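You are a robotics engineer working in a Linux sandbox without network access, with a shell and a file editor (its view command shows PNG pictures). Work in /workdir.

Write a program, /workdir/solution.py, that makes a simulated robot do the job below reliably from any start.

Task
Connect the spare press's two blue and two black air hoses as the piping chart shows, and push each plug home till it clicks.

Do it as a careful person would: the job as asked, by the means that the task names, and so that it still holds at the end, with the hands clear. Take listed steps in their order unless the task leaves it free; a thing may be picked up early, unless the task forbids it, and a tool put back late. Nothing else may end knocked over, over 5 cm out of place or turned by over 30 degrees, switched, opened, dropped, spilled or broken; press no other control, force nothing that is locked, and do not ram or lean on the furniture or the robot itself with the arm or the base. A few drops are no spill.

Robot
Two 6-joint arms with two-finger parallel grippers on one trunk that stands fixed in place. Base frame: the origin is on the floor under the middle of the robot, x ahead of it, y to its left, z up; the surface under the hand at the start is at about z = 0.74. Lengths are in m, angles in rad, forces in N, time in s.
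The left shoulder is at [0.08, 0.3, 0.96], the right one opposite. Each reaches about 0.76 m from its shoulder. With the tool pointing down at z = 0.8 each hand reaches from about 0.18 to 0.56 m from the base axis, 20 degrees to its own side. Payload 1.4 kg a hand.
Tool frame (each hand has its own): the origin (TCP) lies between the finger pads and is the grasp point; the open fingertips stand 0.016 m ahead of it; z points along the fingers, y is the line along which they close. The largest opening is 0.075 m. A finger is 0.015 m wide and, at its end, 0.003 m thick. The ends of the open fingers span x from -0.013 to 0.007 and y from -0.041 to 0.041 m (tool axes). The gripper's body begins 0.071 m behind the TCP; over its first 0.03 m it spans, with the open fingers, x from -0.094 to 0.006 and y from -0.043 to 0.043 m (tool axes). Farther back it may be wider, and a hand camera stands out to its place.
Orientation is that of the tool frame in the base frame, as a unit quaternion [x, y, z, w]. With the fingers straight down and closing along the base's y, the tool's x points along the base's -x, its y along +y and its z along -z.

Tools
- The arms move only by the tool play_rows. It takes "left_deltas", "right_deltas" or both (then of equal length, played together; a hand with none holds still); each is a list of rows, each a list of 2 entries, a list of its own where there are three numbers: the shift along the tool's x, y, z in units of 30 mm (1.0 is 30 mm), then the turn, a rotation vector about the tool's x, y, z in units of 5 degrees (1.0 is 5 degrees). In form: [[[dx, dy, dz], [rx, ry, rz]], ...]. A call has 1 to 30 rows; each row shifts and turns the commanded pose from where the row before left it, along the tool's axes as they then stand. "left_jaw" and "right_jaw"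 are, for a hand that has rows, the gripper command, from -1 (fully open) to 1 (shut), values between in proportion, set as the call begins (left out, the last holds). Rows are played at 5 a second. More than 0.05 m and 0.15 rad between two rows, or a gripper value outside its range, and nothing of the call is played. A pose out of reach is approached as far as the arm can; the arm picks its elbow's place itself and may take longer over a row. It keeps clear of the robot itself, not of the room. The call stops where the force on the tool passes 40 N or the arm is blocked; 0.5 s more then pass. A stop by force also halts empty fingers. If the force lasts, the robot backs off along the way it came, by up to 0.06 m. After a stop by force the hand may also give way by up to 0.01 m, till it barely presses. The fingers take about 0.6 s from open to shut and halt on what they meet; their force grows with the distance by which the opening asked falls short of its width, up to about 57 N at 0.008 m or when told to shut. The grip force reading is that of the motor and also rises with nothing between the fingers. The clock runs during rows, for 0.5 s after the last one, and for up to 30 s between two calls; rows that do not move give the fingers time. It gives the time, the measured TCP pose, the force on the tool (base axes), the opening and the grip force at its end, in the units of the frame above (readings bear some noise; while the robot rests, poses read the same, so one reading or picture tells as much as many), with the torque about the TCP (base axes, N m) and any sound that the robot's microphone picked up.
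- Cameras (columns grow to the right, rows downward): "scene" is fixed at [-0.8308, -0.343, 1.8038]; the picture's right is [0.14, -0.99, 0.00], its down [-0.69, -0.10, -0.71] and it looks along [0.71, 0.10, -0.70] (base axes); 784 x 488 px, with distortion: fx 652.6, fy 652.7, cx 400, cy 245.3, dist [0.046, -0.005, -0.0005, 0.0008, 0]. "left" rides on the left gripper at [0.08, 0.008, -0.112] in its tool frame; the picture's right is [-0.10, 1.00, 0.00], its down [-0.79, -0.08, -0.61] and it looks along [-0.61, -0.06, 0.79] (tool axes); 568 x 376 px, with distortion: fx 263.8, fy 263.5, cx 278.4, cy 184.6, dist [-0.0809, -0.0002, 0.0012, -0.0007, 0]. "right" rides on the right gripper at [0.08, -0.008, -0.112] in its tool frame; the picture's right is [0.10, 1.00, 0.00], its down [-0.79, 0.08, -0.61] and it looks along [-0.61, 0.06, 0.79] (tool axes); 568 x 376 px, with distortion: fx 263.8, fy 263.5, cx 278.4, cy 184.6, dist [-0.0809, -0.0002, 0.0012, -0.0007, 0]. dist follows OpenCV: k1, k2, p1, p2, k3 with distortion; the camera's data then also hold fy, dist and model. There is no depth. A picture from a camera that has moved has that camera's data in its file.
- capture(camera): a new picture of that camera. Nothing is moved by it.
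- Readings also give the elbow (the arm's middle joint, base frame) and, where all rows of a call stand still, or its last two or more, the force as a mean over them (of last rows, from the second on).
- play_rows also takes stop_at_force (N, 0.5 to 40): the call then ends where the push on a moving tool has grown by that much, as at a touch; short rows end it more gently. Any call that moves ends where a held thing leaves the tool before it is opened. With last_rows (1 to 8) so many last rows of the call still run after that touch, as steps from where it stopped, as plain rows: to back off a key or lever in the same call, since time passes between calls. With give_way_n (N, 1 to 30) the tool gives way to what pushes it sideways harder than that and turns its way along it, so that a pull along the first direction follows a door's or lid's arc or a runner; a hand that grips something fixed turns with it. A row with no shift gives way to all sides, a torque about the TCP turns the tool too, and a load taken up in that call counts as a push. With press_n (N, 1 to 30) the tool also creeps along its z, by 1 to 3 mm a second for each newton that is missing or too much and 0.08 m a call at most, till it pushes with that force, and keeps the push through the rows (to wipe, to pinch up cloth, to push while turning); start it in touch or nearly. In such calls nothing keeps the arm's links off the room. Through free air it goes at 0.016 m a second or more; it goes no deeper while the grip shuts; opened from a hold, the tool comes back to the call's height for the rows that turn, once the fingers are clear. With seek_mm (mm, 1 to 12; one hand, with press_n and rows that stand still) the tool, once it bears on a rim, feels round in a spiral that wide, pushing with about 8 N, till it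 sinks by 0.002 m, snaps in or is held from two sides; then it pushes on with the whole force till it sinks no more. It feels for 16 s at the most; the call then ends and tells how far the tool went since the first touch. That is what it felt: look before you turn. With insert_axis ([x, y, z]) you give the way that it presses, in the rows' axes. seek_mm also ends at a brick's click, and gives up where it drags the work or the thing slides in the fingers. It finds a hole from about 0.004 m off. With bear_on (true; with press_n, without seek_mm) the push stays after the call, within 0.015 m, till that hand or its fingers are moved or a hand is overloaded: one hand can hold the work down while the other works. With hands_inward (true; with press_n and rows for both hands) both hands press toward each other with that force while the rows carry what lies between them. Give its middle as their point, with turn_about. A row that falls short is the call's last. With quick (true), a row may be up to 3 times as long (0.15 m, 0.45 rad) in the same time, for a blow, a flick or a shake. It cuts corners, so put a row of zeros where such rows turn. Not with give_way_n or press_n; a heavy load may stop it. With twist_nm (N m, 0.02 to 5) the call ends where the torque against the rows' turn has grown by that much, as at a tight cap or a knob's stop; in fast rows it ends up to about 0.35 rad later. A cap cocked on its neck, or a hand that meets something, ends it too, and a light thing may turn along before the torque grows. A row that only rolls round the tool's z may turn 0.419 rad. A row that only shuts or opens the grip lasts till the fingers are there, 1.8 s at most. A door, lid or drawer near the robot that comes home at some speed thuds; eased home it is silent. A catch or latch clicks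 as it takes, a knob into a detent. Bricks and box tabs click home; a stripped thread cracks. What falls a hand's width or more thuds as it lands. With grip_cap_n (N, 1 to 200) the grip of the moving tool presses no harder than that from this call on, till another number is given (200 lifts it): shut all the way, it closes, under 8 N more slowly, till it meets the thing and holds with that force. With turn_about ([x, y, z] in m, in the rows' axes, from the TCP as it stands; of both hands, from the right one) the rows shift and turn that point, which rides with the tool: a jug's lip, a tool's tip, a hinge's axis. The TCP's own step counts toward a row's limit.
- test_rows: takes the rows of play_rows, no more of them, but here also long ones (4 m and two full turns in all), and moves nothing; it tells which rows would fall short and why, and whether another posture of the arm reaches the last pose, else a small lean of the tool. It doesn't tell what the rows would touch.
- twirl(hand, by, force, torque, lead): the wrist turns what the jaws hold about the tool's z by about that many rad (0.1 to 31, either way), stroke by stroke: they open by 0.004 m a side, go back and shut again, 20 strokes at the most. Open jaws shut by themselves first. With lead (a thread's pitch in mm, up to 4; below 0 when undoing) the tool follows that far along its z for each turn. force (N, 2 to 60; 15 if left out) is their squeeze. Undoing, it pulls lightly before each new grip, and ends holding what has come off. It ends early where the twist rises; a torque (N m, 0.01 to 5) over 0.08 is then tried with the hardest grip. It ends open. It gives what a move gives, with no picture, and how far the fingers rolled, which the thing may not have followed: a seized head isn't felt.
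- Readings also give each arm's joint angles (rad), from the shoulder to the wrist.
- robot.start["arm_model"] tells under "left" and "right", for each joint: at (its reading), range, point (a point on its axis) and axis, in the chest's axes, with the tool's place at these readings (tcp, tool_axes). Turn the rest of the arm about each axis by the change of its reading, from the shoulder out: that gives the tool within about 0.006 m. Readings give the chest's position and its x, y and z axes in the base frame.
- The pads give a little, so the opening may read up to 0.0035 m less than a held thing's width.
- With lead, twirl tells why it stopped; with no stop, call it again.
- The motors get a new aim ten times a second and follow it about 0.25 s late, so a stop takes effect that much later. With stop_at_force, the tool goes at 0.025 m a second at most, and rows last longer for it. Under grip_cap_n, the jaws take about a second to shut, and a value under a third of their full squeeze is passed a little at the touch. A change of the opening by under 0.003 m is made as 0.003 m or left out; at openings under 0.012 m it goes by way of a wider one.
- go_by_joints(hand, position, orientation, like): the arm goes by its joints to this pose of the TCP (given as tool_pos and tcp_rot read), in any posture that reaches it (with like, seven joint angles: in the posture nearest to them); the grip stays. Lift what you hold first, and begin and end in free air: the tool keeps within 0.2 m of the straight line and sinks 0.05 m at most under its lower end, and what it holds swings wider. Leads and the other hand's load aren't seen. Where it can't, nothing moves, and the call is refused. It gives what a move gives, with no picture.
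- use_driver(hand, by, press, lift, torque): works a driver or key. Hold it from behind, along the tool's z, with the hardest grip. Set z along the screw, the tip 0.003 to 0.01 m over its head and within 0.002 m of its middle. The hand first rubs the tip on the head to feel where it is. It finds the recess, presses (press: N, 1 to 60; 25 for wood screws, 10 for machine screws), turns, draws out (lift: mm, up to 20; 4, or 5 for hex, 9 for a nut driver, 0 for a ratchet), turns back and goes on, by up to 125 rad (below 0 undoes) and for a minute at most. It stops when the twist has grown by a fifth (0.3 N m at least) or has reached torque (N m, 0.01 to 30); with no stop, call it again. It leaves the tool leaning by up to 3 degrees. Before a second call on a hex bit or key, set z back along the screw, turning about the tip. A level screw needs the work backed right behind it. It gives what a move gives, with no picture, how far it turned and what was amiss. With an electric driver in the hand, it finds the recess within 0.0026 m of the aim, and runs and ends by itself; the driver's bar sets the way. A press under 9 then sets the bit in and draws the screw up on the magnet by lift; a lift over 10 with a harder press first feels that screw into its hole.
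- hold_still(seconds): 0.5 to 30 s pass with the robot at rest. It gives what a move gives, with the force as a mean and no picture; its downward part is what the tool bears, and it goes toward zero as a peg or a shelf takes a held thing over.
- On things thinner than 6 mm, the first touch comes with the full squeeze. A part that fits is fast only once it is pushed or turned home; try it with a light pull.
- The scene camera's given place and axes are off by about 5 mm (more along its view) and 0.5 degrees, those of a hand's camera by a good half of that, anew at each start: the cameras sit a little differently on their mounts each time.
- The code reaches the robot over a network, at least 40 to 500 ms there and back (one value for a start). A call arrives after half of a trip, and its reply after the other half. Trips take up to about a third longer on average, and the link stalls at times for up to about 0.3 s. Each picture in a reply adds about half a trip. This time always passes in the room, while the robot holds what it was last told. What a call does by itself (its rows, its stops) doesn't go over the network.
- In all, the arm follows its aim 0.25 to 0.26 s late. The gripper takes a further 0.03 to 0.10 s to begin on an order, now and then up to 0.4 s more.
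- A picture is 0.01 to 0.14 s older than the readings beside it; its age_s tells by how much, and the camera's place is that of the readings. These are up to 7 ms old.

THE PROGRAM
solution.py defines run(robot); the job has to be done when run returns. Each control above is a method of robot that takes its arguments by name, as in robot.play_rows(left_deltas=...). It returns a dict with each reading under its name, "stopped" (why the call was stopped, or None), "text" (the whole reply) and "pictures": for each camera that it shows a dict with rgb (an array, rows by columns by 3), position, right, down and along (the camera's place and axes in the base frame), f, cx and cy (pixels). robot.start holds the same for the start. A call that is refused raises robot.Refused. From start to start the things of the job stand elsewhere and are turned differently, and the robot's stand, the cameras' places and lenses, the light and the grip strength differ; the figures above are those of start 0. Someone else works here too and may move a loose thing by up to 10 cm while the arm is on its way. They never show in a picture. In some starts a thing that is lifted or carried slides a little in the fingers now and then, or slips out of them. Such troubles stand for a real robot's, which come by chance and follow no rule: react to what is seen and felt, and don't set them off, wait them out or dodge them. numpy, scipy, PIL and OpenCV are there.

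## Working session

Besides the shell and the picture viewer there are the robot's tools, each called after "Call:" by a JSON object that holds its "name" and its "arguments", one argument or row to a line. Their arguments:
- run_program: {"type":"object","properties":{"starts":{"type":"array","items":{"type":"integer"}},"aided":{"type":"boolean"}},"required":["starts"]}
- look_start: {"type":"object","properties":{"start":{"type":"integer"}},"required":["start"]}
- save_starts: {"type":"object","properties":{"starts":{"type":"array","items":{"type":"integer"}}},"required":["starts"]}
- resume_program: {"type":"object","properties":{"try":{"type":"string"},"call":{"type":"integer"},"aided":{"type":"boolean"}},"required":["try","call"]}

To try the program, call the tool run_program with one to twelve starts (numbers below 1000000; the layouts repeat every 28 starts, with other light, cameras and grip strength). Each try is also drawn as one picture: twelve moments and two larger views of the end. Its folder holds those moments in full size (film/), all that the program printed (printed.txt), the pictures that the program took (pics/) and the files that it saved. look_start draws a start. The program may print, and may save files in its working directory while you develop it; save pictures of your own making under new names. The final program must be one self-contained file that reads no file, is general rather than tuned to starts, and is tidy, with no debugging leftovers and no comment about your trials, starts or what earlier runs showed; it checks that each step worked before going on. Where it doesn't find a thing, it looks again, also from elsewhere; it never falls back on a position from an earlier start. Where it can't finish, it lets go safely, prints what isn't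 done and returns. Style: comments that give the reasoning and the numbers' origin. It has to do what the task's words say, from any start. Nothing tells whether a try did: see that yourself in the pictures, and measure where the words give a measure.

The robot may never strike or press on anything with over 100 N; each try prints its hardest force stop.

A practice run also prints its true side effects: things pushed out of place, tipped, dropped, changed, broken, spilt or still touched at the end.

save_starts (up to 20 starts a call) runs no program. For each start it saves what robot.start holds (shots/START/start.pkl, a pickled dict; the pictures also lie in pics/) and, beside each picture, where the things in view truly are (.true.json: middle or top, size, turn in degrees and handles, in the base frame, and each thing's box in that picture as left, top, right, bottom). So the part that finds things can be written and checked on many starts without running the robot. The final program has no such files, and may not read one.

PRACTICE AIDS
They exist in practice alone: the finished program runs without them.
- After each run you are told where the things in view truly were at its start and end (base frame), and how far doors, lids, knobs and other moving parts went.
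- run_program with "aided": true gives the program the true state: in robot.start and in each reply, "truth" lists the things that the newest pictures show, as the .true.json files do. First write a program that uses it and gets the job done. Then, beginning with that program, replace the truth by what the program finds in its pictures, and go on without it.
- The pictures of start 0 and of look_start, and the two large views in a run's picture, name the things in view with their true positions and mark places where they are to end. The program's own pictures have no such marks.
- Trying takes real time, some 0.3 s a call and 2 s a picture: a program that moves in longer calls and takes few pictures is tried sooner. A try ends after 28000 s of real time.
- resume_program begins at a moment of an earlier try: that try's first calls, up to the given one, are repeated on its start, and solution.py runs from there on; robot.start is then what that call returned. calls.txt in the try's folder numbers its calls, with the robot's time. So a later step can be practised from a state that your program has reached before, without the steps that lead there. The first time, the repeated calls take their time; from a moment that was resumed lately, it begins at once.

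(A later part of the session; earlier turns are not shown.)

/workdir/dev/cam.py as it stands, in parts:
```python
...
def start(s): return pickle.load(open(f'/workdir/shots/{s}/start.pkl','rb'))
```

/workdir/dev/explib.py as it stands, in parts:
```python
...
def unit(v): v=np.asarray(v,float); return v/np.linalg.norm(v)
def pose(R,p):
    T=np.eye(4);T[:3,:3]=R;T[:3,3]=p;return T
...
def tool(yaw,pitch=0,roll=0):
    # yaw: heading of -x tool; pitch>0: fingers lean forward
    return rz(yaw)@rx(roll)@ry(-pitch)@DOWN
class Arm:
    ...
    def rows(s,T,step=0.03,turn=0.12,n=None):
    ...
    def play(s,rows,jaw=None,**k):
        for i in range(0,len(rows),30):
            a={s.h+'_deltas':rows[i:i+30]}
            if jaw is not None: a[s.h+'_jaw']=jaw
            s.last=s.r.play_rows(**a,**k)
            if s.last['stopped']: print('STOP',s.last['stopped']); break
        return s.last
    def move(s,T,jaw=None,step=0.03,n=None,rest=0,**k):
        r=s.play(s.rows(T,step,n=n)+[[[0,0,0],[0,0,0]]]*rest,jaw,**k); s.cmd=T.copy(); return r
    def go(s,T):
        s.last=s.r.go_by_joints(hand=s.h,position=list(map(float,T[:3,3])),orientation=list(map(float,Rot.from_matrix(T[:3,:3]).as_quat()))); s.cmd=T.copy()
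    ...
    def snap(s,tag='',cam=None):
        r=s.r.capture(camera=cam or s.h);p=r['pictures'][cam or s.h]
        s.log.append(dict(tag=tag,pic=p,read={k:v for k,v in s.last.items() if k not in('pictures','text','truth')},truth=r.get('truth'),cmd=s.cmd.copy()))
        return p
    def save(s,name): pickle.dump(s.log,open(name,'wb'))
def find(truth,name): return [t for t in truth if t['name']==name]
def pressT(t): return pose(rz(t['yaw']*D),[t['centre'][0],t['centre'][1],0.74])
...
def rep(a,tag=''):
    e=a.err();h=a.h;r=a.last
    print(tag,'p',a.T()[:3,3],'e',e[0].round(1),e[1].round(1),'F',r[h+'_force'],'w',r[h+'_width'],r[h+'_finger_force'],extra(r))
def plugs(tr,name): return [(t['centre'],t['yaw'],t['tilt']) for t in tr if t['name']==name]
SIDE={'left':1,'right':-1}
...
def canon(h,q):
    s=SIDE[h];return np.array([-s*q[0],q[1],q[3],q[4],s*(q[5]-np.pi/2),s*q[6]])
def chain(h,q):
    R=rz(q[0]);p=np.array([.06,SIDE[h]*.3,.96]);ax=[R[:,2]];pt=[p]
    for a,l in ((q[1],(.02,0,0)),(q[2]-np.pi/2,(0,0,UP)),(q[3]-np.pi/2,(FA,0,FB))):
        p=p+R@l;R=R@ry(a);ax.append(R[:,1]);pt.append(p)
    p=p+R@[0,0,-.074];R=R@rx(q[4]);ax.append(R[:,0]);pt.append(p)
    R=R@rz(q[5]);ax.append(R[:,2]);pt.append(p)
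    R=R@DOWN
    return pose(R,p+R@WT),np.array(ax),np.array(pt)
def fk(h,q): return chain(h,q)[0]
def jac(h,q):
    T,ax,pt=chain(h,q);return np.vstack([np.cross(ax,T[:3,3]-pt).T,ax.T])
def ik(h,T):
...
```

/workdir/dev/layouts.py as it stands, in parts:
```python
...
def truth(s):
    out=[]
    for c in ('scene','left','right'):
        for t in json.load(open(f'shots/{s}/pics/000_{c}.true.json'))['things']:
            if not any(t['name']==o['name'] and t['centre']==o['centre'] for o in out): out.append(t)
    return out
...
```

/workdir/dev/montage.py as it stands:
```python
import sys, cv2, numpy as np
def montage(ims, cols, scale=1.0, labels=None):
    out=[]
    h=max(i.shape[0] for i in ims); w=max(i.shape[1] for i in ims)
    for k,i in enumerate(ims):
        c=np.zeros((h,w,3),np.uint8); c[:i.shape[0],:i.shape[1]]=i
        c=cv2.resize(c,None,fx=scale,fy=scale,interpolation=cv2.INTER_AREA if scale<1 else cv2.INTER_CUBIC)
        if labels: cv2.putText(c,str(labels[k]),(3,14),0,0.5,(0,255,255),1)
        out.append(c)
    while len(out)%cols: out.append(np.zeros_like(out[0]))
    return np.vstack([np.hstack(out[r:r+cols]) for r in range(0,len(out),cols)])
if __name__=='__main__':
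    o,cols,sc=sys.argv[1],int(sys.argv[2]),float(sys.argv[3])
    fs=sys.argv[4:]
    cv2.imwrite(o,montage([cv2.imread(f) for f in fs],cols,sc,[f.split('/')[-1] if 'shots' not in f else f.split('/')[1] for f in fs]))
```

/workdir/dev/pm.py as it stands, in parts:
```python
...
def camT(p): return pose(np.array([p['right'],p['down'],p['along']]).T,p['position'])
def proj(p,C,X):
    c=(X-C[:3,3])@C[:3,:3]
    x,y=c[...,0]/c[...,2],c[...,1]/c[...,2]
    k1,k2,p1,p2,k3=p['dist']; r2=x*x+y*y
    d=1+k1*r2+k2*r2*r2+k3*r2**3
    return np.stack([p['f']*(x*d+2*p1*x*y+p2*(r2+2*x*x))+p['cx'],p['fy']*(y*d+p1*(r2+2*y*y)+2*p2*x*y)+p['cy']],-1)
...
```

View /workdir/dev/m.png

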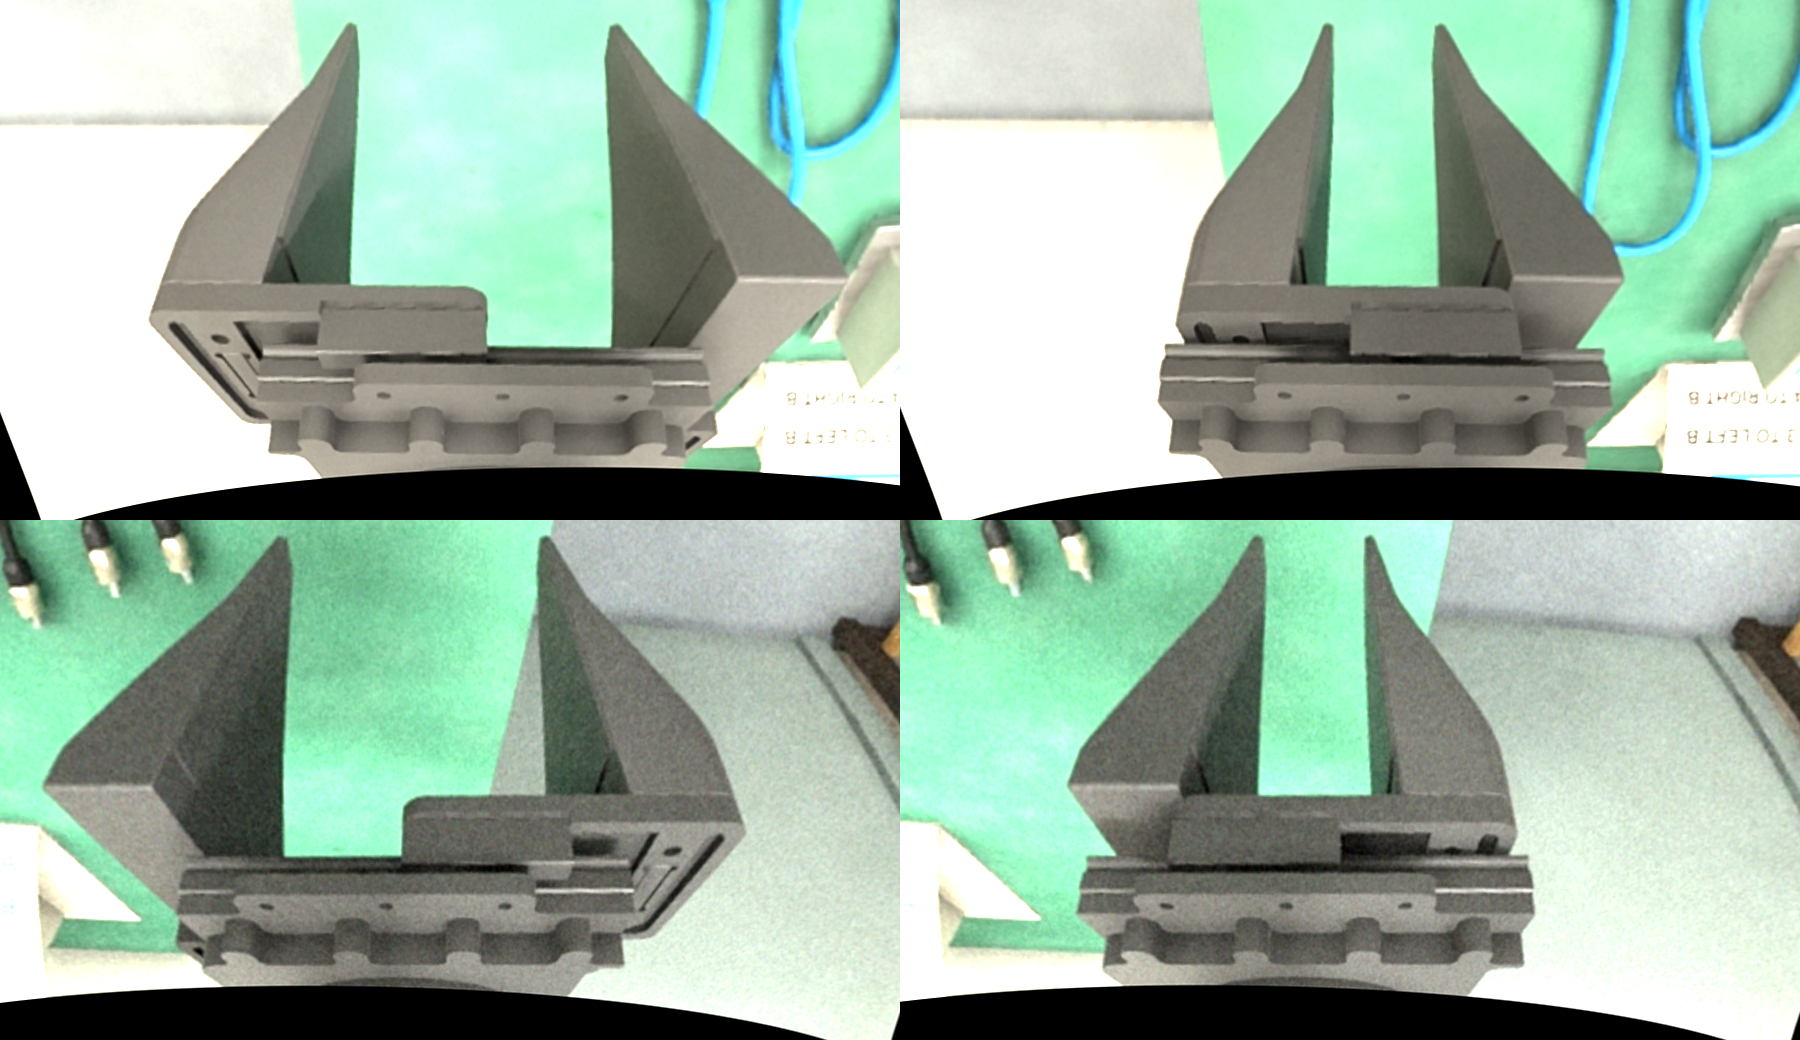

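```bash
cd /workdir; cat > dev/t7.py <<'E'
from pm import *; from montage import montage
for h,f in (('right','logr'),('left','logl')):
    L=pickle.load(open(f'runs/005_start7/{f}.pkl','rb'))[:6]
    psi=np.radians(np.arange(28,80,.1));sl=np.arange(-.9,.9,.002)
    E=[]
    for l in L:
        rd=l['read'];T=pose(Rot.from_quat(rd[h+'_tcp_rot']).as_matrix(),rd[h+'_tool_pos']);C=np.linalg.inv(T)@camT(l['pic'])
        d=np.stack(np.broadcast_arrays(-np.sin(psi)[:,None],sl[None],np.cos(psi)[:,None]),-1)
        uv=proj(l['pic'],C,C[:3,3]+d).astype(np.float32)
        im=cv2.remap(l['pic']['rgb'],uv[...,0],uv[...,1],cv2.INTER_CUBIC)
        E.append((rd[h+'_width'],im.astype(float),C))
    print(C[:3,3])
    for k in list(range(20,70,6))+list(range(70,200,20)):
        res=[]
        for w,im,C in E[:5]:
            g=cv2.GaussianBlur(im[k-1:k+2].mean(0)[None,:,1],(0,0),1)[0]
            m=g<75;c=np.interp(-C[1,3]/(.074/np.sin(psi[k])+.01),sl,np.arange(900))
            e=np.flatnonzero(np.diff(m.astype(int)))
            e=np.r_[e[e<c][-2:],e[e>=c][:2]].astype(int)
            if len(e)==4: res.append([w]+[sl[i]+.002*(75-g[i])/(g[i+1]-g[i]) for i in e])
        if len(res)<4: continue
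        res=np.array(res);s='%.1f n%d'%(psi[k]/D,len(res))
        for j,sg in ((1,-1),(2,-1),(3,1),(4,1)):
            rr=res if j in(1,4) else res[res[:,0]>.025]
            a,b=np.polyfit(sg*rr[:,0]/2,rr[:,j],1);rho=1/a
            s+='  (%5.1f %5.1f %5.1f)'%((C[0,3]-rho*np.sin(psi[k]))*1e3,(C[1,3]+b*rho)*1e3,(C[2,3]+rho*np.cos(psi[k]))*1e3)
        print(s)
E
python3 dev/t7.py
cat > dev/e4.py <<'E'
import re
def run(robot):
    a=Arm(robot,'left'); b=Arm(robot,'right');rng=np.random.default_rng(1);out=[]
    a.move(pose(tool(0),[0.3,0.4,1.0]))
    b.move(pose(tool(0),[0.35,-0.35,0.97]))
    for jaw in (-1,0.63):
        b.play([Z]*4,jaw=jaw)
        b.cmd=b.cmd
        for k in range(100 if jaw<0 else 420):
            th=rng.uniform(-115,20)*D
            R=tool(th+rng.uniform(-70,70)*D,rng.uniform(-20,35)*D,rng.uniform(-35,35)*D)
            z=rng.uniform(.755,.83);d=np.array([np.cos(th),np.sin(th),0]);o=np.array([.06,-.3,z])
            T0=pose(R,o+.33*d+[0,0,.08]);T1=pose(R,o+.33*d);T2=pose(R,o+.08*d)
            if k%4==0:
                r=rng.uniform(.1,.2);T1=pose(R,o+r*d);T1[2,3]=.95;T0=T1.copy();T0[:3,3]+=.1*d;T2=T1.copy();T2[2,3]=.75
            c=b.cmd.copy();rows=[]
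            for T in (T0,T1,T2): rows+=b.rows(T,n=1);b.cmd=T
            b.cmd=c
            t=robot.test_rows(right_deltas=rows)['text'];out.append((jaw,T1,T2,t))
    pickle.dump((out,b.T(),b.cmd),open('probe.pkl','wb'))
    for o in out[:6]: print(o[3])
E
cat dev/explib.py dev/e4.py > solution.py
```

```text
[ 0.0798 -0.0078 -0.1124]
30.6 n5  (  5.6  -0.5  13.0)  (  5.1   1.6  13.9)  (  3.6   3.1  16.5)  (  4.6   4.8  14.8)
31.2 n5  (  5.4  -1.2  10.4)  (  2.8   1.6  14.7)  (  0.9   3.2  17.8)  (  4.3   5.5  12.2)
31.8 n5  (  5.9  -1.6   6.8)  (  0.7   1.5  15.1)  ( -0.5   2.9  17.1)  (  4.1   6.1   9.7)
32.4 n5  (  5.9  -2.1   4.0)  ( -1.7   1.3  15.9)  ( -2.5   3.0  17.2)  (  4.2   6.6   6.6)
33.0 n5  (  6.0  -2.6   1.1)  ( -3.1   1.5  15.2)  ( -4.5   3.0  17.4)  (  4.3   7.0   3.9)
33.6 n5  (  6.0  -3.1  -1.3)  ( -4.7   1.5  14.7)  ( -6.4   3.0  17.3)  (  4.2   7.4   1.4)
34.2 n5  (  5.9  -3.6  -3.7)  ( -6.0   1.5  13.8)  ( -7.9   2.9  16.5)  (  4.3   7.9  -1.3)
34.8 n5  (  6.0  -4.1  -6.2)  ( -7.3   1.6  12.9)  ( -8.5   2.7  14.6)  (  4.4   8.2  -3.9)
35.0 n5  (  5.9  -4.2  -6.8)  ( -7.4   1.6  12.1)  ( -9.0   2.8  14.4)  (  4.2   8.5  -4.5)
37.0 n5  (  6.6  -5.9 -15.3)  (-11.3   1.6   8.5)  (-12.8   2.8  10.5)  (  5.0   9.7 -13.1)
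39.0 n5  (  6.2  -9.0 -21.6)  (-14.0   1.7   3.4)  (-16.3   2.7   6.3)  (  5.7  12.2 -21.0)
41.0 n5  (  6.6 -11.6 -28.3)  (-17.8   1.6  -0.1)  (-20.5   2.9   2.9)  (  6.3  14.9 -27.9)
43.0 n5  (  6.0 -14.4 -33.3)  (-21.2   1.4  -4.1)  (-23.6   2.9  -1.6)  (  4.5  18.1 -31.7)
45.0 n5  (  5.9 -16.7 -38.5)  (-24.9   1.1  -7.8)  (-26.6   2.9  -6.0)  (  5.2  19.9 -37.9)
47.0 n5  (  5.6 -19.0 -43.3)  (-28.3   0.9 -11.7)  (-30.3   3.2  -9.8)  (  5.3  21.9 -43.0)
[ 0.0809  0.0076 -0.1114]
30.0 n5  (  8.0  -6.4  14.1)  (  5.3  -4.0  18.8)  (  6.0  -3.1  17.5)  (  8.5  -0.7  13.3)
30.6 n5  (  8.1  -6.9  10.9)  (  3.9  -3.7  18.1)  (  3.5  -3.0  18.6)  (  8.2  -0.1  10.7)
31.2 n5  (  8.2  -7.4   7.8)  (  1.2  -4.1  19.5)  (  1.2  -2.9  19.4)  (  8.2   0.4   7.9)
31.8 n5  (  7.9  -8.0   5.5)  ( -0.6  -4.0  19.3)  (  0.3  -3.1  17.9)  (  8.3   0.9   4.9)
32.4 n5  (  8.1  -8.4   2.6)  ( -2.7  -4.1  19.6)  ( -2.0  -3.1  18.5)  (  8.3   1.4   2.2)
33.0 n5  (  7.9  -9.0   0.2)  ( -4.5  -4.0  19.3)  ( -4.1  -2.9  18.7)  (  9.0   1.8  -1.5)
33.6 n5  (  7.7  -9.5  -1.9)  ( -6.0  -4.1  18.6)  ( -5.5  -2.9  17.9)  (  9.2   2.2  -4.2)
34.2 n5  (  8.1  -9.7  -5.1)  ( -7.0  -4.0  17.2)  ( -6.0  -3.0  15.7)  (  9.0   2.7  -6.4)
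34.8 n5  (  7.8 -10.4  -6.9)  ( -7.7  -3.9  15.4)  ( -7.0  -3.0  14.4)  (  9.1   3.1  -8.8)
35.0 n5  (  8.0 -10.4  -8.0)  ( -8.3  -4.0  15.3)  ( -7.7  -3.0  14.3)  (  8.8   3.3  -9.2)
37.0 n5  (  8.1 -12.9 -15.5)  (-11.9  -3.9  11.1)  (-13.3  -2.8  12.9)  (  9.5   5.9 -17.4)
39.0 n5  (  7.7 -15.8 -21.7)  (-15.2  -3.7   6.6)  (-24.3  -1.9  17.8)  ( 11.9   8.0 -26.9)
41.0 n5  (  7.7 -18.3 -27.9)  (-19.1  -3.9   2.9)  (-21.2  -2.6   5.4)  (  9.6  11.1 -30.1)
43.0 n5  (  7.4 -20.8 -33.2)  (-22.5  -4.1  -1.2)  (-25.6  -2.2   2.1)  (  8.8  13.7 -34.8)
45.0 n5  (  7.4 -23.0 -38.6)  (-25.9  -4.4  -5.3)  (-27.8  -2.2  -3.4)  (  7.9  16.4 -39.0)
47.0 n5  (  6.9 -25.4 -43.0)  (-29.6  -4.7  -9.0)  (-30.7  -2.1  -8.0)  (  8.0  18.3 -44.1)
```

Call:
{"name": "run_program", "arguments": {
  "starts": [2],
  "aided": true
}}

```text
start 2: the program ran to its end; ended at 176 s after 524 calls; force stops 0; side effects: none; picture: runs/007_start2/film.png
truly, at the start (base frame, m): blue air hose middle [0.35, -0.299, 0.748]; blue hose plug middle [0.239, -0.319, 0.747], turned -90.0 degrees; blue hose plug middle [0.24, -0.276, 0.747], turned -92.0 degrees; blue air hose middle [0.419, -0.265, 0.746]; blue hose plug middle [0.34, -0.195, 0.747], turned -136.0 degrees; blue hose plug middle [0.314, -0.23, 0.747], turned -114.0 degrees; black air hose middle [0.276, 0.312, 0.744]; black hose plug middle [0.388, 0.296, 0.747], turned 69.0 degrees; black hose plug middle [0.375, 0.258, 0.747], turned 61.0 degrees; black air hose middle [0.393, 0.362, 0.744]; black hose plug middle [0.506, 0.377, 0.747], turned 85.0 degrees; black hose plug middle [0.503, 0.337, 0.747], turned 77.0 degrees; spare press middle [0.517, -0.001, 0.787], turned -87.0 degrees; piping chart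 middle [0.72, -0.017, 0.873], turned -91.0 degrees
truly, at the end (base frame, m): blue air hose middle [0.35, -0.299, 0.748]; blue hose plug middle [0.239, -0.319, 0.747], turned -90.0 degrees; blue hose plug middle [0.24, -0.276, 0.747], turned -92.0 degrees; blue air hose middle [0.419, -0.265, 0.746]; blue hose plug middle [0.34, -0.195, 0.747], turned -136.0 degrees; blue hose plug middle [0.314, -0.23, 0.747], turned -114.0 degrees; black air hose middle [0.276, 0.312, 0.744]; black hose plug middle [0.388, 0.296, 0.747], turned 69.0 degrees; black hose plug middle [0.375, 0.258, 0.747], turned 61.0 degrees; black air hose middle [0.393, 0.362, 0.744]; black hose plug middle [0.506, 0.377, 0.747], turned 85.0 degrees; black hose plug middle [0.503, 0.337, 0.747], turned 77.0 degrees; spare press middle [0.517, -0.001, 0.787], turned -87.0 degrees
right hand would fall short: row 1, 2, 3 (row 1: joint 4 at its end (1 is at the shoulder); short by 0.066 m and 0.262 rad; no clear posture reaches the last pose from here)
right hand would fall short: row 3 (row 3: the arm would meet the robot's body; short by 0.046 m and 0.0 rad; no clear posture reaches the last pose from here)
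right hand would fall short: row 3 (row 3: the arm would meet the robot's body; short by 0.133 m and 0.0 rad; no clear posture reaches the last pose from here)
right hand would fall short: row 3 (row 3: the arm would meet the robot's body; short by 0.079 m and 0.0 rad; no clear posture reaches the last pose from here)
right hand would fall short: row 2, 3 (row 2: the arm would meet the robot's body; short by 0.055 m and 0.0 rad; no clear posture reaches the last pose from here)
right hand would fall short: row 3 (row 3: the arm would meet the robot's body; short by 0.156 m and 0.0 rad; no clear posture reaches the last pose from here)
```

```bash
cd /workdir; cat > dev/t8.py <<'E'
from explib import *
import re
out,Tm,Tc=pickle.load(open('runs/007_start2/probe.pkl','rb'))
print((Tm-Tc)[:3,3])
S=[]
for jaw,T1,T2,t in out:
    m=re.search(r"short: row 3 \(row 3: the arm would meet the robot's body; short by ([\d.]+) m and 0.0 rad",t)
    if not m: continue
    d=T2[:3,3]-T1[:3,3];s=float(m.group(1))
    if s>np.linalg.norm(d)-.003: continue
    T=T2.copy();T[:3,3]-=unit(d)*s;S.append((jaw,T,unit(d)))
pickle.dump(S,open('dev/stops.pkl','wb'))
def line(a,b,n=12): return np.linspace(a,b,n)
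def parts(w):
    P={}
    f=[]
    for s in(-1,1):
        o=[(.0065,.003,.016),(.0065,.0083,-.015),(.0065,.025,-.053),(.0065,.027,-.07)]
        for a,b in zip(o[:-1],o[1:]): f.append(line(np.array(a),np.array(b))*[1,s,1]+[0,s*w/2,0]); f.append(line(np.array(a),np.array(b))*[1,0,1]+[0,s*w/2,0])
        f.append(line(np.array([-.006,.003,.016]),np.array([-.094,.027,-.07]),20)*[1,s,1]+[0,s*w/2,0])
    P['fing']=np.vstack(f)
    g=np.array(np.meshgrid(np.linspace(-.094,.006,11),np.linspace(-.043,.043,11),[-.071,-.085])).reshape(3,-1).T
    P['body']=g
    P['cam']=np.array([[.08,-.008,-.112]])
    P['rod']=line([-.02,-.008,-.12],[.08,-.008,-.12],20)
    return P
def dplat(X):
    d=np.abs(X-[.04,0,.8275])-[.12,.43,.0275];return np.linalg.norm(np.maximum(d,0),axis=-1)+np.minimum(d.max(-1),0)
def dcol(X): return np.where(X[:,2]>.84,np.hypot(X[:,0]-.06,X[:,1]+.3),1)
rows=[]
for jaw,T,d in S:
    P=parts(.075 if jaw<0 else .014);W={k:v@T[:3,:3].T+T[:3,3] for k,v in P.items()}
    rows.append([jaw,d[2]]+[dplat(W[k]).min()*1e3 for k in W]+[dcol(W['cam']).min()*1e3,dcol(W['body']).min()*1e3]+list(W['cam'][0]*1e3)+list(T[:3,3]*1e3))
R=np.array(rows);np.set_printoptions(precision=0,suppress=True,threshold=100000)
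print(len(R))
c=R[(R[:,6]>110)&(R[:,4]>45)]
print('jaw vert fing body cam rod colcam colbody campos tcp');print(c[np.argsort(c[:,0]*1000+c[:,2])][::2])
print(R[(R[:,2]>30)&(R[:,3]>30)][::5])
E
python3 dev/t8.py
```

```text
[-0.0031  0.0003  0.0025]
451
jaw vert fing body cam rod colcam colbody campos tcp
[[  -1.    0.   -1.   16.   48.   53.  117.  116.  161. -242.  903.  225. -271.  785.]
 [  -1.   -1.    3.   71.   69.   75.  146.  104.  156. -190.  924.  192. -306.  859.]
 [  -1.    0.    3.   14.   55.   42.  199.  149.  134. -485.  852.  190. -399.  759.]
 [  -1.    0.    4.   49.  105.  102.  130.  187.  111. -420.  960.  135. -451.  828.]
 [  -1.   -1.    4.   80.  138.  138.  111.  132.    9. -398.  993.  105. -417.  896.]
 [  -1.    0.    5.   38.   91.   85.  129.  188.  134. -406.  946.  186. -420.  819.]
 [  -1.    0.    5.   45.   60.   66.  145.  157.  204. -316.  895.  209. -434.  823.]
 [  -1.    0.    5.   17.   57.   64.  116.  150.   18. -408.  912.   48. -478.  797.]
 [  -1.    0.    5.   25.   70.   77.  122.  166.   62. -422.  925.  109. -502.  823.]
 [  -1.    0.    6.   42.   61.   67.  165.  150.  219. -257.  869.  201. -356.  775.]
 [  -1.   -1.    7.   91.  141.  149.  198.  156.   27. -495.  980.  102. -471.  867.]
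 [  -1.   -1.    7.   74.  116.  123.  148.   97.  123. -434.  971.  163. -354.  866.]
 [  -1.   -1.   66.  145.  165.  172.  140.   74.  -42. -395. 1020.   65. -438.  945.]
 [   1.    0.    3.   11.   48.   55.  151.  132.   84. -449.  899.  -10. -471.  800.]
 [   1.   -1.    3.   86.  104.  112.  118.  122.  178. -291.  957.  177. -398.  870.]
 [   1.    0.    3.   15.   46.   54.  156.  134.   83. -454.  894.  176. -392.  813.]
 [   1.    0.    4.    4.   59.   57.  119.  147.   68. -418.  914.   37. -443.  782.]
 [   1.    0.    4.    4.   51.   58.  126.  158.  171. -360.  905.  218. -443.  806.]
 [   1.    0.    4.   22.   51.   59.  169.  136.   13. -462.  895.  110. -450.  799.]
 [   1.    0.    4.   25.   95.   88.  123.  141.  118. -409.  950.  168. -450.  828.]
 [   1.    0.    4.   50.   77.   84.  195.  148.   13. -490.  904.  119. -451.  824.]
 [   1.   -1.    4.   81.   88.   95.  126.   91.  185. -318.  939.  132. -429.  876.]
 [   1.    0.    4.   25.   65.   73.  135.  120.   86. -432.  920.  182. -430.  821.]
 [   1.    0.    4.    1.   60.   64.  179.  161.   89. -477.  893.  157. -460.  774.]
 [   1.    0.    4.   18.   68.   62.  185.  148.  118. -475.  906.  173. -421.  791.]
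 [   1.    0.    4.   42.  103.   93.  118.  170.  148. -379.  958.  183. -407.  828.]
 [   1.   -1.    4.   24.   52.   59.  156.  115.   -2. -443.  906.  101. -473.  820.]
 [   1.    0.    4.   44.  100.   97.  139.  178.  110. -430.  955.  152. -449.  825.]
 [   1.    0.    5.    9.   46.   39.  113.  144.  124. -393.  901.  140. -440.  772.]
 [   1.    0.    5.    5.   49.   57.  136.  100.  173. -375.  902.  186. -306.  783.]
 [   1.    0.    5.   15.   79.   76.  172.  142.   88. -470.  923.   37. -448.  797.]
 [   1.   -1.    5.   42.   53.   61.  116.  103.  110. -405.  908.    3. -460.  841.]
 [   1.    0.    5.   36.   74.   78.  116.  145.  132. -391.  929.   67. -447.  821.]
 [   1.    0.    5.   30.   90.   96.  218.  164.   57. -518.  873.  150. -450.  798.]
 [   1.    0.    5.   41.  103.   99.  133.  108.  180. -242.  956.  182. -285.  825.]
 [   1.    0.    6.   -6.   53.   12. 1000.  162.  103. -483.  824.  222. -452.  763.]
 [   1.    0.    6.   35.   61.   68.  116.  161.  175. -316.  914.  178. -384.  794.]
 [   1.    0.    6.    6.   49.   57.  156.  129.  -16. -436.  904.   53. -463.  787.]
 [   1.   -1.    6.   91.  149.  140.  115.  157.  166. -343. 1004.  155. -404.  881.]
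 [   1.    0.    7.    8.   64.   47.  199.  157.  222. -415.  868.  127. -445.  773.]
 [   1.    0.    7.   52.   92.  100.  139.  124.  199. -298.  938.  181. -382.  830.]
 [   1.    0.    7.   39.   62.   70.  154.  153.   -0. -441.  916.   84. -453.  808.]
 [   1.    0.    7.   35.   52.   58.  163.  148.  163. -426.  906.   75. -452.  804.]
 [   1.    0.    8.   45.   83.   84.  122.  159.   14. -413.  938.   60. -451.  814.]
 [   1.    0.   10.    2.   49.   56.  159.  136.  104. -453.  898.   44. -466.  775.]
 [   1.    0.   18.    3.   58.   54.  144.  133.  204. -311.  892.  225. -395.  785.]
 [   1.    0.   27.    5.   73.   35. 1000.  171.  233. -353.  833.  231. -485.  791.]]
[[  -1.    0.   44.   57.   27.   27.  196.  188.  -57. -457.  844.   41. -519.  769.]
 [  -1.    0.   37.   41.   38.   43.  104.  172.   47. -403.  893.   22. -472.  777.]
 [  -1.    0.   55.   56.   27.   35.  113.  187.   45. -412.  882.   66. -495.  774.]
 [  -1.    0.   90.   85.   19.   22.  166.  244.  137. -447.  865.  210. -542.  797.]
 [   1.    0.   88.   85.   28.   27.  134.  178.  187. -343.  861.  292. -265.  817.]
 [   1.    0.   37.   45.   86.   91.   88.  159.  138. -341.  941.  214. -346.  826.]
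 [   1.    0.   96.   85.   30.   26. 1000.  214.  190. -278.  828.  309. -288.  758.]
 [   1.    0.  104.   97.   29.   26.  159.  237.   66. -459.  849.   95. -573.  777.]
 [   1.    0.   75.   62.   29.   25. 1000.  238.  123. -459.  834.   84. -566.  756.]
 [   1.    0.   61.   58.   25.   26. 1000.  160.  185. -368.  833.  239. -257.  772.]
 [   1.    0.  104.  101.   29.   27.  129.  210.  189. -297.  849.  289. -274.  757.]
 [   1.    0.   34.   32.   49.   56.   65.  135.  123. -316.  904.  224. -325.  810.]
 [   1.   -1.   57.  144.  185.  193.   43.  102.   96. -276. 1040.  174. -293.  928.]
 [   1.    0.   69.   57.   24.   24.  181.  188.  157. -453.  861.   96. -553.  788.]
 [   1.   -1.   46.  108.  169.  167.   65.  127.   99. -352. 1024.  167. -410.  920.]
 [   1.    0.   54.   48.   23.   24.  164.  149.  183. -192.  854.  243. -296.  787.]
 [   1.   -1.   33.   75.  138.  134.   82.  149.  115. -361.  993.  199. -375.  885.]
 [   1.    0.  104.   97.   32.   29. 1000.  229.   33. -462.  815.   96. -574.  765.]
 [   1.    0.   51.   50.   16.   23.   78.  152.  133. -325.  871.  229. -360.  777.]
 [   1.    0.   48.   39.   18.   21.  114.  158.  174. -295.  866.  259. -378.  796.]
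 [   1.    0.   49.   48.   23.   30.   68.  146.  128. -302.  878.  247. -321.  810.]
 [   1.   -1.   71.   77.   17.   24.  162.  185.  168. -420.  870.  235. -355.  769.]
 [   1.    0.   81.   69.   30.   27.  148.  215.  190. -229.  845.  296. -252.  759.]
 [   1.    0.  112.  104.   29.   25. 1000.  248.  189. -429.  814.  316. -450.  764.]
 [   1.   -1.   55.  121.  159.  166.   61.  118.  121. -303. 1014.  157. -406.  930.]]
```

```bash
cd /workdir; cat > dev/t9.py <<'E'
from explib import *
from layouts import truth
def line(a,b,n=6): return np.linspace(a,b,n)
def pts(w):
    f=[]
    for s in(-1,1):
        near=np.array([(.0065,.003,.016),(.0065,.0083,-.015),(.0065,.025,-.053),(.0065,.027,-.07)])
        far=np.array([(-.006,.003,.016),(-.034,.0083,-.015),(-.074,.025,-.053),(-.094,.027,-.07)])
        for E in(near,far):
            for a,b in zip(E[:-1],E[1:]):
                for k in (1,0): f.append(line(a,b)*[1,s*k,1]+[0,s*w/2,0])
    f.append(np.array(np.meshgrid(np.linspace(-.094,.006,9),np.linspace(-.043,.043,9),[-.071])).reshape(3,-1).T)
    f=np.vstack(f);X=np.c_[f,np.zeros(len(f))]
    return np.vstack([X,[[.084,0,-.117,.022]],np.c_[line([-.02,0,-.12],[.08,0,-.12]),np.full(6,.007)],np.c_[line([-.044,0,-.1],[-.044,0,-.24]),np.full(6,.033)]])
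def dbox(X,lo,hi):
    lo,hi=np.array(lo),np.array(hi);d=np.abs(X-(lo+hi)/2)-(hi-lo)/2;return np.linalg.norm(np.maximum(d,0),axis=-1)+np.minimum(d.max(-1),0)
def dseg(X,a,b):
    t=np.clip((X-a)@(b-a)/((b-a)@(b-a)),0,1);return np.linalg.norm(X-a-t[:,None]*(b-a),axis=1)
PB=[((-.07,-.047,0),(.07,-.007,.064)),((-.022,-.022,0),(.022,-.008,.094)),((-.21,-.065,0),(.21,.065,.008)),((.123,-.047,0),(.195,.048,.064)),((-.195,-.047,0),(-.123,.048,.064)),((.104,-.008,0),(.125,.05,.086)),((-.125,-.008,0),(-.104,.05,.086))]
LO=np.array([-2.58,-1.536,.035,-1.536,-1.536,-2.06]);HI=np.array([2.58,2.06,3.054,1.536,1.536,2.06])
X=pts(.02)
def clear(h,T,P):
    q=ik(h,T)
    if q is None or (q<LO+.04).any() or (q>HI-.04).any() or q[2]<.55: return None
    W=X[:,:3]@T[:3,:3].T+T[:3,3];_,_,pt=chain(h,q)
    a=min((dbox(W,(-.08,-.43,.8),(.16,.43,.855))-X[:,3]).min(),(dseg(W,pt[0]-[0,0,.1],pt[1])-.045-X[:,3]).min(),(dseg(W,pt[1],pt[2])-.033-X[:,3]).min())
    V=(W-P[:3,3])@P[:3,:3];b=min((dbox(V,*bx)-X[:,3]).min() for bx in PB)
    return a,b
if __name__=='__main__':
  for s in range(28):
    P=pressT(find(truth(s),'spare press')[0]);yaw=np.arctan2(P[1,1],P[0,1]);o='%2d'%s
    for u in (-.18,-.14,-.051,-.017,.017,.051,.14,.18):
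        best=(-1,'x',0,0,0)
        for h in SIDE:
          for pit in (-10,-5,0,10,20):
            for roll in (0,15,-15,30,-30,45,-45):
                R=tool(yaw,pit*D,roll*D)
                # point on the plug axis at the finger's far edge, in tool axes
                edge=np.array([-.0135,0,.0095]) if pit<=0 else np.array([-.011,0,.0115]) if pit==10 else np.array([-.008,0,.014])
                gap=.008 if pit<=0 else .006
                c=[]
                for back in (gap,gap+.013):
                    T=pose(R,(P@[u,-.0605-back,.0437,1])[:3]-R@edge);c.append(clear(h,T,P))
                if None in c: continue
                m=min(c[1][0]-.004,c[0][1],.012)-abs(roll)*1e-5
                if m>best[0]:best=(m,h[0],pit,roll,c[1][0])
        o+=' | %s %3d %3d %3d'%(best[1],best[2],best[3],best[0]*1e3)
    print(o)
E
python3 dev/t9.py
```

```text
 0 | r  20   0  11 | r  20   0  11 | r  20 -15   9 | r  10   0   6 | r  10   0   6 | r  10 -15   4 | r   0   0   4 | r  20  45  10
 1 | l  10   0   6 | l  10 -15   4 | l  -5  15  -3 | l  10  15   4 | l  10   0   6 | l  20   0  11 | l  20   0  11 | l  20   0  11
 2 | l  20   0  11 | l  20   0  11 | l  20   0  11 | l  20   0  11 | l  20   0  11 | l  20   0  11 | r  20   0  11 | r  20   0  11
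 3 | r  20   0  11 | r  20   0  11 | r  20 -15   9 | r  10   0   6 | r  10   0   6 | r  10 -15   4 | r  -5  15  -1 | r  10  30   7
 4 | l  20   0  11 | l  20   0  11 | l  20   0  11 | l  20   0  11 | l  20   0  11 | l  20   0  11 | l  20   0  11 | l  20   0  11
 5 | r  20   0  11 | r  20   0  11 | r  20   0  10 | r  10   0   6 | r  10   0   6 | r  10 -15   4 | r  -5   0   2 | r  10  45   6
 6 | l  20   0  11 | l  20   0  11 | l  20   0  11 | l  20   0  11 | l  20   0  11 | l  20   0  11 | l  20   0  11 | l  20   0  11
 7 | l  20   0  11 | l  20   0  11 | l  20   0  11 | l  20   0  11 | l  20   0  11 | l  20   0  11 | r  20   0  11 | r  20   0  11
 8 | l  20   0  11 | l  20   0  11 | l  20   0  11 | l  20   0  11 | l  20   0  11 | l  20   0  11 | r  20   0  11 | r  20   0  11
 9 | l  20   0  11 | l  20 -15   8 | l  10 -30  -2 | l -10   0 -10 | l   0  30  -3 | l   0  15   1 | l  10   0   6 | l  20  30  11
10 | l  20   0  11 | l  20   0  11 | l  20   0  11 | l  20   0  11 | l  20   0  11 | l  20   0  11 | r  20   0  11 | r  20   0  11
11 | l  20   0  11 | l  20 -15   8 | l  10 -45   0 | l  -5   0  -3 | l  -5  15  -2 | l   0  15   1 | l  10   0   6 | l  20  30  11
12 | r  20   0  11 | r  20   0  11 | r  20   0  11 | r  20 -15   8 | r  10   0   6 | r  10   0   6 | r  -5   0   2 | r  10  45   6
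13 | l  20 -30  11 | l  10   0   6 | l -10 -45 -10 | l  -5  30  -8 | l   0  15   0 | l  10  15   5 | l  20  15   8 | l  20   0  11
14 | r  20   0  11 | r  20   0  11 | r  10   0   6 | r  10 -15   4 | r   0 -15   0 | r -10   0  -5 | r  10   0   6 | r  20  30  11
15 | l  20   0  11 | l  20   0  11 | l  20   0  11 | l  20   0  11 | l  20   0  11 | l  20   0  11 | r  20   0  11 | r  20   0  11
16 | r  20   0  11 | r  20   0  11 | r  20 -15   9 | r  10   0   6 | r  10 -15   4 | r  -5 -15  -3 | r  -5  15  -1 | r  10  15   5
17 | l  20   0  11 | l  20 -15   8 | l   0   0   2 | l   0   0   1 | l  10  15   3 | l  10  15   5 | l  20  15   8 | l  20   0  11
18 | r  20   0  11 | r  20   0  11 | r  20 -30   8 | r  10   0   6 | r  10 -15   4 | r  -5 -15  -3 | r  10  15   4 | r  10  30   7
19 | l  20   0  11 | l  20   0  11 | l  20   0  11 | l  20   0  11 | l  20   0  11 | l  20   0  11 | r  20   0  11 | r  20   0  11
20 | r  20   0  11 | r  10   0   6 | r  10 -15   5 | r   0 -15   0 | r  -5   0  -1 | r -10  15  -3 | r  10   0   6 | r  20   0  11
21 | l  20   0  11 | l  20   0  11 | l  10 -45   4 | l -10  15  -5 | l   0  30  -3 | l -10   0   0 | l  10   0   6 | l  20  45  10
22 | r  20   0  11 | r  20   0  11 | r  20 -45   7 | r  10   0   6 | r  10 -15   4 | r -10   0   0 | r   0   0   4 | r  20  30  11
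23 | l  20   0  11 | l  20   0  11 | l  20   0  11 | l  20   0  11 | l  20   0  11 | l  20   0  11 | r  20   0  11 | r  20   0  11
24 | l  20   0  11 | l  20   0  11 | l  20   0  11 | l  20   0  11 | l  20   0  11 | l  20   0  11 | r  20   0  11 | r  20   0  11
25 | r  20   0  11 | r  20   0  11 | r  20 -45   7 | r  10   0   6 | r  10 -15   4 | r  -5 -15  -3 | r  10  15   4 | r  20  45  10
26 | l  20 -45  10 | l  10   0   6 | l   0   0   2 | l  10  15   3 | l  10   0   6 | l  20  30   8 | l  20   0  11 | l  20   0  11
27 | r  20   0  11 | r  20   0  11 | r  20   0  11 | r  20   0  11 | r  20 -15   8 | r  10   0   6 | r -10   0  -6 | r   0  30   5
```

```bash
cd /workdir; cat > dev/t10.py <<'E'
from t9 import *
def worst(P,h):
    yaw=np.arctan2(P[1,1],P[0,1]);w=[]
    for u in (-.14,-.051,-.017,.017,.051,.14):
        best=-1
        for pit in (0,10):
            for roll in (0,15,-15):
                R=tool(yaw,pit*D,roll*D)
                edge=np.array([-.0135,0,.0095]) if pit<=0 else np.array([-.011,0,.0115])
                gap=.008 if pit<=0 else .006
                c=clear(h,pose(R,(P@[u,-.0605-gap-.013,.0437,1])[:3]-R@edge),P)
                if c: best=max(best,c[0]-.004)
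        w.append(best)
    return min(w)*1e3
for s in range(28):
    t=truth(s);P=pressT(find(t,'spare press')[0])
    if abs(P[1,3])<.2: continue
    c=find(t,'piping chart')[0];C=np.linalg.inv(P)@pressT(c);e=[(C@[x,-.0965,0,1])[:2] for x in(-.21,.21)]
    h='left' if P[1,3]>0 else 'right';k=np.linalg.inv(P)@[.16,.43*SIDE[h],.74,1]
    print(s,h,'chart edge',(np.array(e)*1e3).round().astype(int).tolist(),'corner',(k[:2]*1e3).round(),'shift v:',[int(worst(P@pose(np.eye(3),[0,v,0]),h)) for v in (0,.01,.02,.03,.04)],'u:',[int(worst(P@pose(np.eye(3),[u,0,0]),h)) for u in (-.04,.04)])
E
python3 dev/t10.py
```

```text
0 right chart edge [[-122, 155], [294, 97]] corner [ 129. -118.] shift v: [12, 22, 29, 29, 30] u: [12, 12]
1 left chart edge [[-191, 166], [222, 86]] corner [-79. -92.] shift v: [-1, 4, 10, 18, 27] u: [-8, -8]
3 right chart edge [[-164, 127], [255, 97]] corner [117. -95.] shift v: [-3, 2, 11, 20, 29] u: [-6, -3]
5 right chart edge [[-179, 200], [227, 91]] corner [ 139. -101.] shift v: [0, 8, 17, 26, 29] u: [4, 8]
9 left chart edge [[-170, 112], [246, 171]] corner [-24. -81.] shift v: [-13, -7, -1, 6, 15] u: [-16, -15]
11 left chart edge [[-149, 95], [262, 183]] corner [-20. -91.] shift v: [-8, 0, 7, 16, 25] u: [-10, -9]
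12 right chart edge [[-213, 107], [207, 100]] corner [ 123. -106.] shift v: [0, 10, 20, 29, 29] u: [3, 9]
13 left chart edge [[-173, 143], [245, 179]] corner [-44. -77.] shift v: [-18, -12, -5, 2, 11] u: [-18, -13]
14 right chart edge [[-201, 154], [216, 110]] corner [ 67. -94.] shift v: [-7, -1, 8, 18, 28] u: [3, -7]
16 right chart edge [[-271, 130], [149, 115]] corner [ 91. -77.] shift v: [-2, 3, 10, 16, 22] u: [-17, -19]
17 left chart edge [[-184, 102], [232, 161]] corner [ -34. -111.] shift v: [5, 15, 25, 29, 29] u: [5, 6]
18 right chart edge [[-266, 108], [151, 159]] corner [ 82. -87.] shift v: [-4, 2, 9, 16, 24] u: [-12, -12]
20 right chart edge [[-173, 203], [233, 94]] corner [ 60. -94.] shift v: [-7, 0, 9, 19, 27] u: [-5, -8]
21 left chart edge [[-165, 98], [246, 185]] corner [-14. -90.] shift v: [-11, -4, 5, 15, 24] u: [-12, -12]
22 right chart edge [[-206, 145], [211, 94]] corner [  83. -100.] shift v: [4, 11, 19, 25, 29] u: [-4, -2]
25 right chart edge [[-193, 175], [221, 102]] corner [ 87. -85.] shift v: [-5, 2, 10, 18, 25] u: [-12, -12]
26 left chart edge [[-191, 140], [225, 81]] corner [ -48. -104.] shift v: [3, 10, 19, 28, 29] u: [0, 12]
27 right chart edge [[-211, 81], [205, 140]] corner [134. -88.] shift v: [-9, -2, 3, 12, 22] u: [0, 1]
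```

```bash
cd /workdir; cat >> dev/explib.py <<'E'
DB=np.array([5,14,12,12,12,12])*1e-3
def qnow(a):
    q=canon(a.h,a.last[a.h+'_joint angles']);J=jac(a.h,q)[:3]
    return q+np.linalg.pinv(J,rcond=.05)@(np.array(a.last[a.h+'_tool_pos'])-fk(a.h,q)[:3,3])
def settle(a,T,tol=.0007,n=6,point=np.zeros(3),verbose=False):
    qt=ik(a.h,T)
    for it in range(n):
        q=qnow(a);M=fk(a.h,q);dq=qt-q;e=ik(a.h,a.cmd)-q
        ep=(T[:3,3]+T[:3,:3]@point)-(M[:3,3]+M[:3,:3]@point)
        if verbose: print('   ',(ep*1e3).round(1),(dq*1e3).round().astype(int),(e*1e3).round().astype(int))
        if np.linalg.norm(ep)<tol and np.abs(dq).max()<.02: return it
        lever=np.maximum(np.linalg.norm(jac(a.h,q)[:3],axis=0),.05)
        mv=np.abs(dq)*lever>tol*.4;s=np.sign(dq)
        off=np.where(mv,s*np.clip(e*s,.75*DB,2.5*DB),e*.5)
        off=np.where(np.abs(dq)>.03,s*.75*DB,off)
        a.move(fk(a.h,q+np.where(mv,dq,0)+off),step=.015)
    return n
def near(tr,name,p): return min(find(tr,name),key=lambda t:np.linalg.norm(np.array(t['centre'])-p))
def plugdir(t): y=(t['yaw']-90)*D;s=np.sin(t['tilt']*D);return np.array([np.cos(y)*s,np.sin(y)*s,np.cos(t['tilt']*D)])
def look(a,name,p):
    a.snap('l');return near(a.log[-1]['truth'],name,p)
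E
cat > dev/e5.py <<'E'
def grasp(a,t,name,pit):
    c=np.array(t['centre']);d=plugdir(t);yaw=np.arctan2(d[1],d[0]);R=tool(yaw,pit*D);d=unit([d[0],d[1],0])
    g=c-d*.007+[0,0,.012]
    a.move(pose(R,g+[0,0,.06]),jaw=0.1,rest=1)
    a.move(pose(R,g+[0,0,.02]));settle(a,pose(R,g+[0,0,.015]),.002)
    settle(a,pose(R,g),.0015,3,verbose=True)
    a.play([Z]*2,press_n=3,insert_axis=list(R.T@[0,0,-1.]));rep(a,'touch');a.cmd=a.T()
    a.play([Z]*4,jaw=1);rep(a,'shut');a.snap('shut')
    a.move(pose(R,g+[0,0,.07]))
def resync(a):
    a.go(a.T())
def insert(a,name,P,u,pit,off,**kw):
    yaw=np.arctan2(P[1,1],P[0,1]);ax=P[:3,1];R=tool(yaw,pit*D)
    mouth=(P@[u,-.0605,.0437,1])[:3]
    T=pose(R,mouth-ax*.055+[0,0,.01]);T1=T.copy();T1[2,3]+=.03
    a.move(T1);resync(a);a.move(T)
    for back in (.02,.02,.008,.006):
        t=look(a,name,a.T()[:3,3]);d=plugdir(t);tip=np.array(t['centre'])+d*.02
        M=a.T();pt=M[:3,:3].T@(tip-M[:3,3]);print('tip',((tip-mouth)@P[:3,:3]*1e3).round(1),'dir',(d@P[:3,:3]).round(3),'inhand',pt)
        Rn=Rot.from_rotvec(np.cross(d,ax)).as_matrix()@M[:3,:3]
        T=pose(Rn,mouth-ax*back+P[:3,:3]@off-Rn@pt);print('its',settle(a,T,point=pt,verbose=back==.008))
    t=look(a,name,a.T()[:3,3]);d=plugdir(t);tip=np.array(t['centre'])+d*.02;print('tip',((tip-mouth)@P[:3,:3]*1e3).round(1),'dir',(d@P[:3,:3]).round(3))
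    for k in range(2):
        a.play([Z]*8,insert_axis=list(a.T()[:3,:3].T@ax),**kw);rep(a,'press');print({k:v for k,v in a.last.items() if not k.startswith(('left','right','chest','text','truth','pict'))})
        t=look(a,name,a.T()[:3,3]);d=plugdir(t);tip=np.array(t['centre'])+d*.02;print('tip',((tip-mouth)@P[:3,:3]*1e3).round(1),'dir',(d@P[:3,:3]).round(3),find(a.log[-1]['truth'],'spare press')[0]['centre'])
        a.snap('s','scene')
        if 'click' in a.last['text']:break
    a.play([Z]*3,jaw=0.3);rep(a,'open');a.cmd=a.T();T=a.T();T[:3,3]+=[0,0,.1]-ax*.02;a.move(T);resync(a)
    t=look(a,name,mouth);d=plugdir(t);tip=np.array(t['centre'])+d*.02;print('end tip',((tip-mouth)@P[:3,:3]*1e3).round(1),'dir',(d@P[:3,:3]).round(3));a.snap('s','scene')
def run(robot):
    a=Arm(robot,'left'); b=Arm(robot,'right');name='black hose plug'
    b.move(pose(tool(-40*D),[0.25,-0.45,1.0]))
    tr=robot.start['truth'];P=pressT(find(tr,'spare press')[0])
    grasp(a,near(tr,name,[.375,.258,.747]),name,15)
    insert(a,name,P,-.14,15,np.zeros(3),press_n=25,seek_mm=4)
    print(plugs(a.log[-1]['truth'],name))
    a.save('logl.pkl')
E
cat dev/explib.py dev/e5.py > solution.py
```

```text
(no output)
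```

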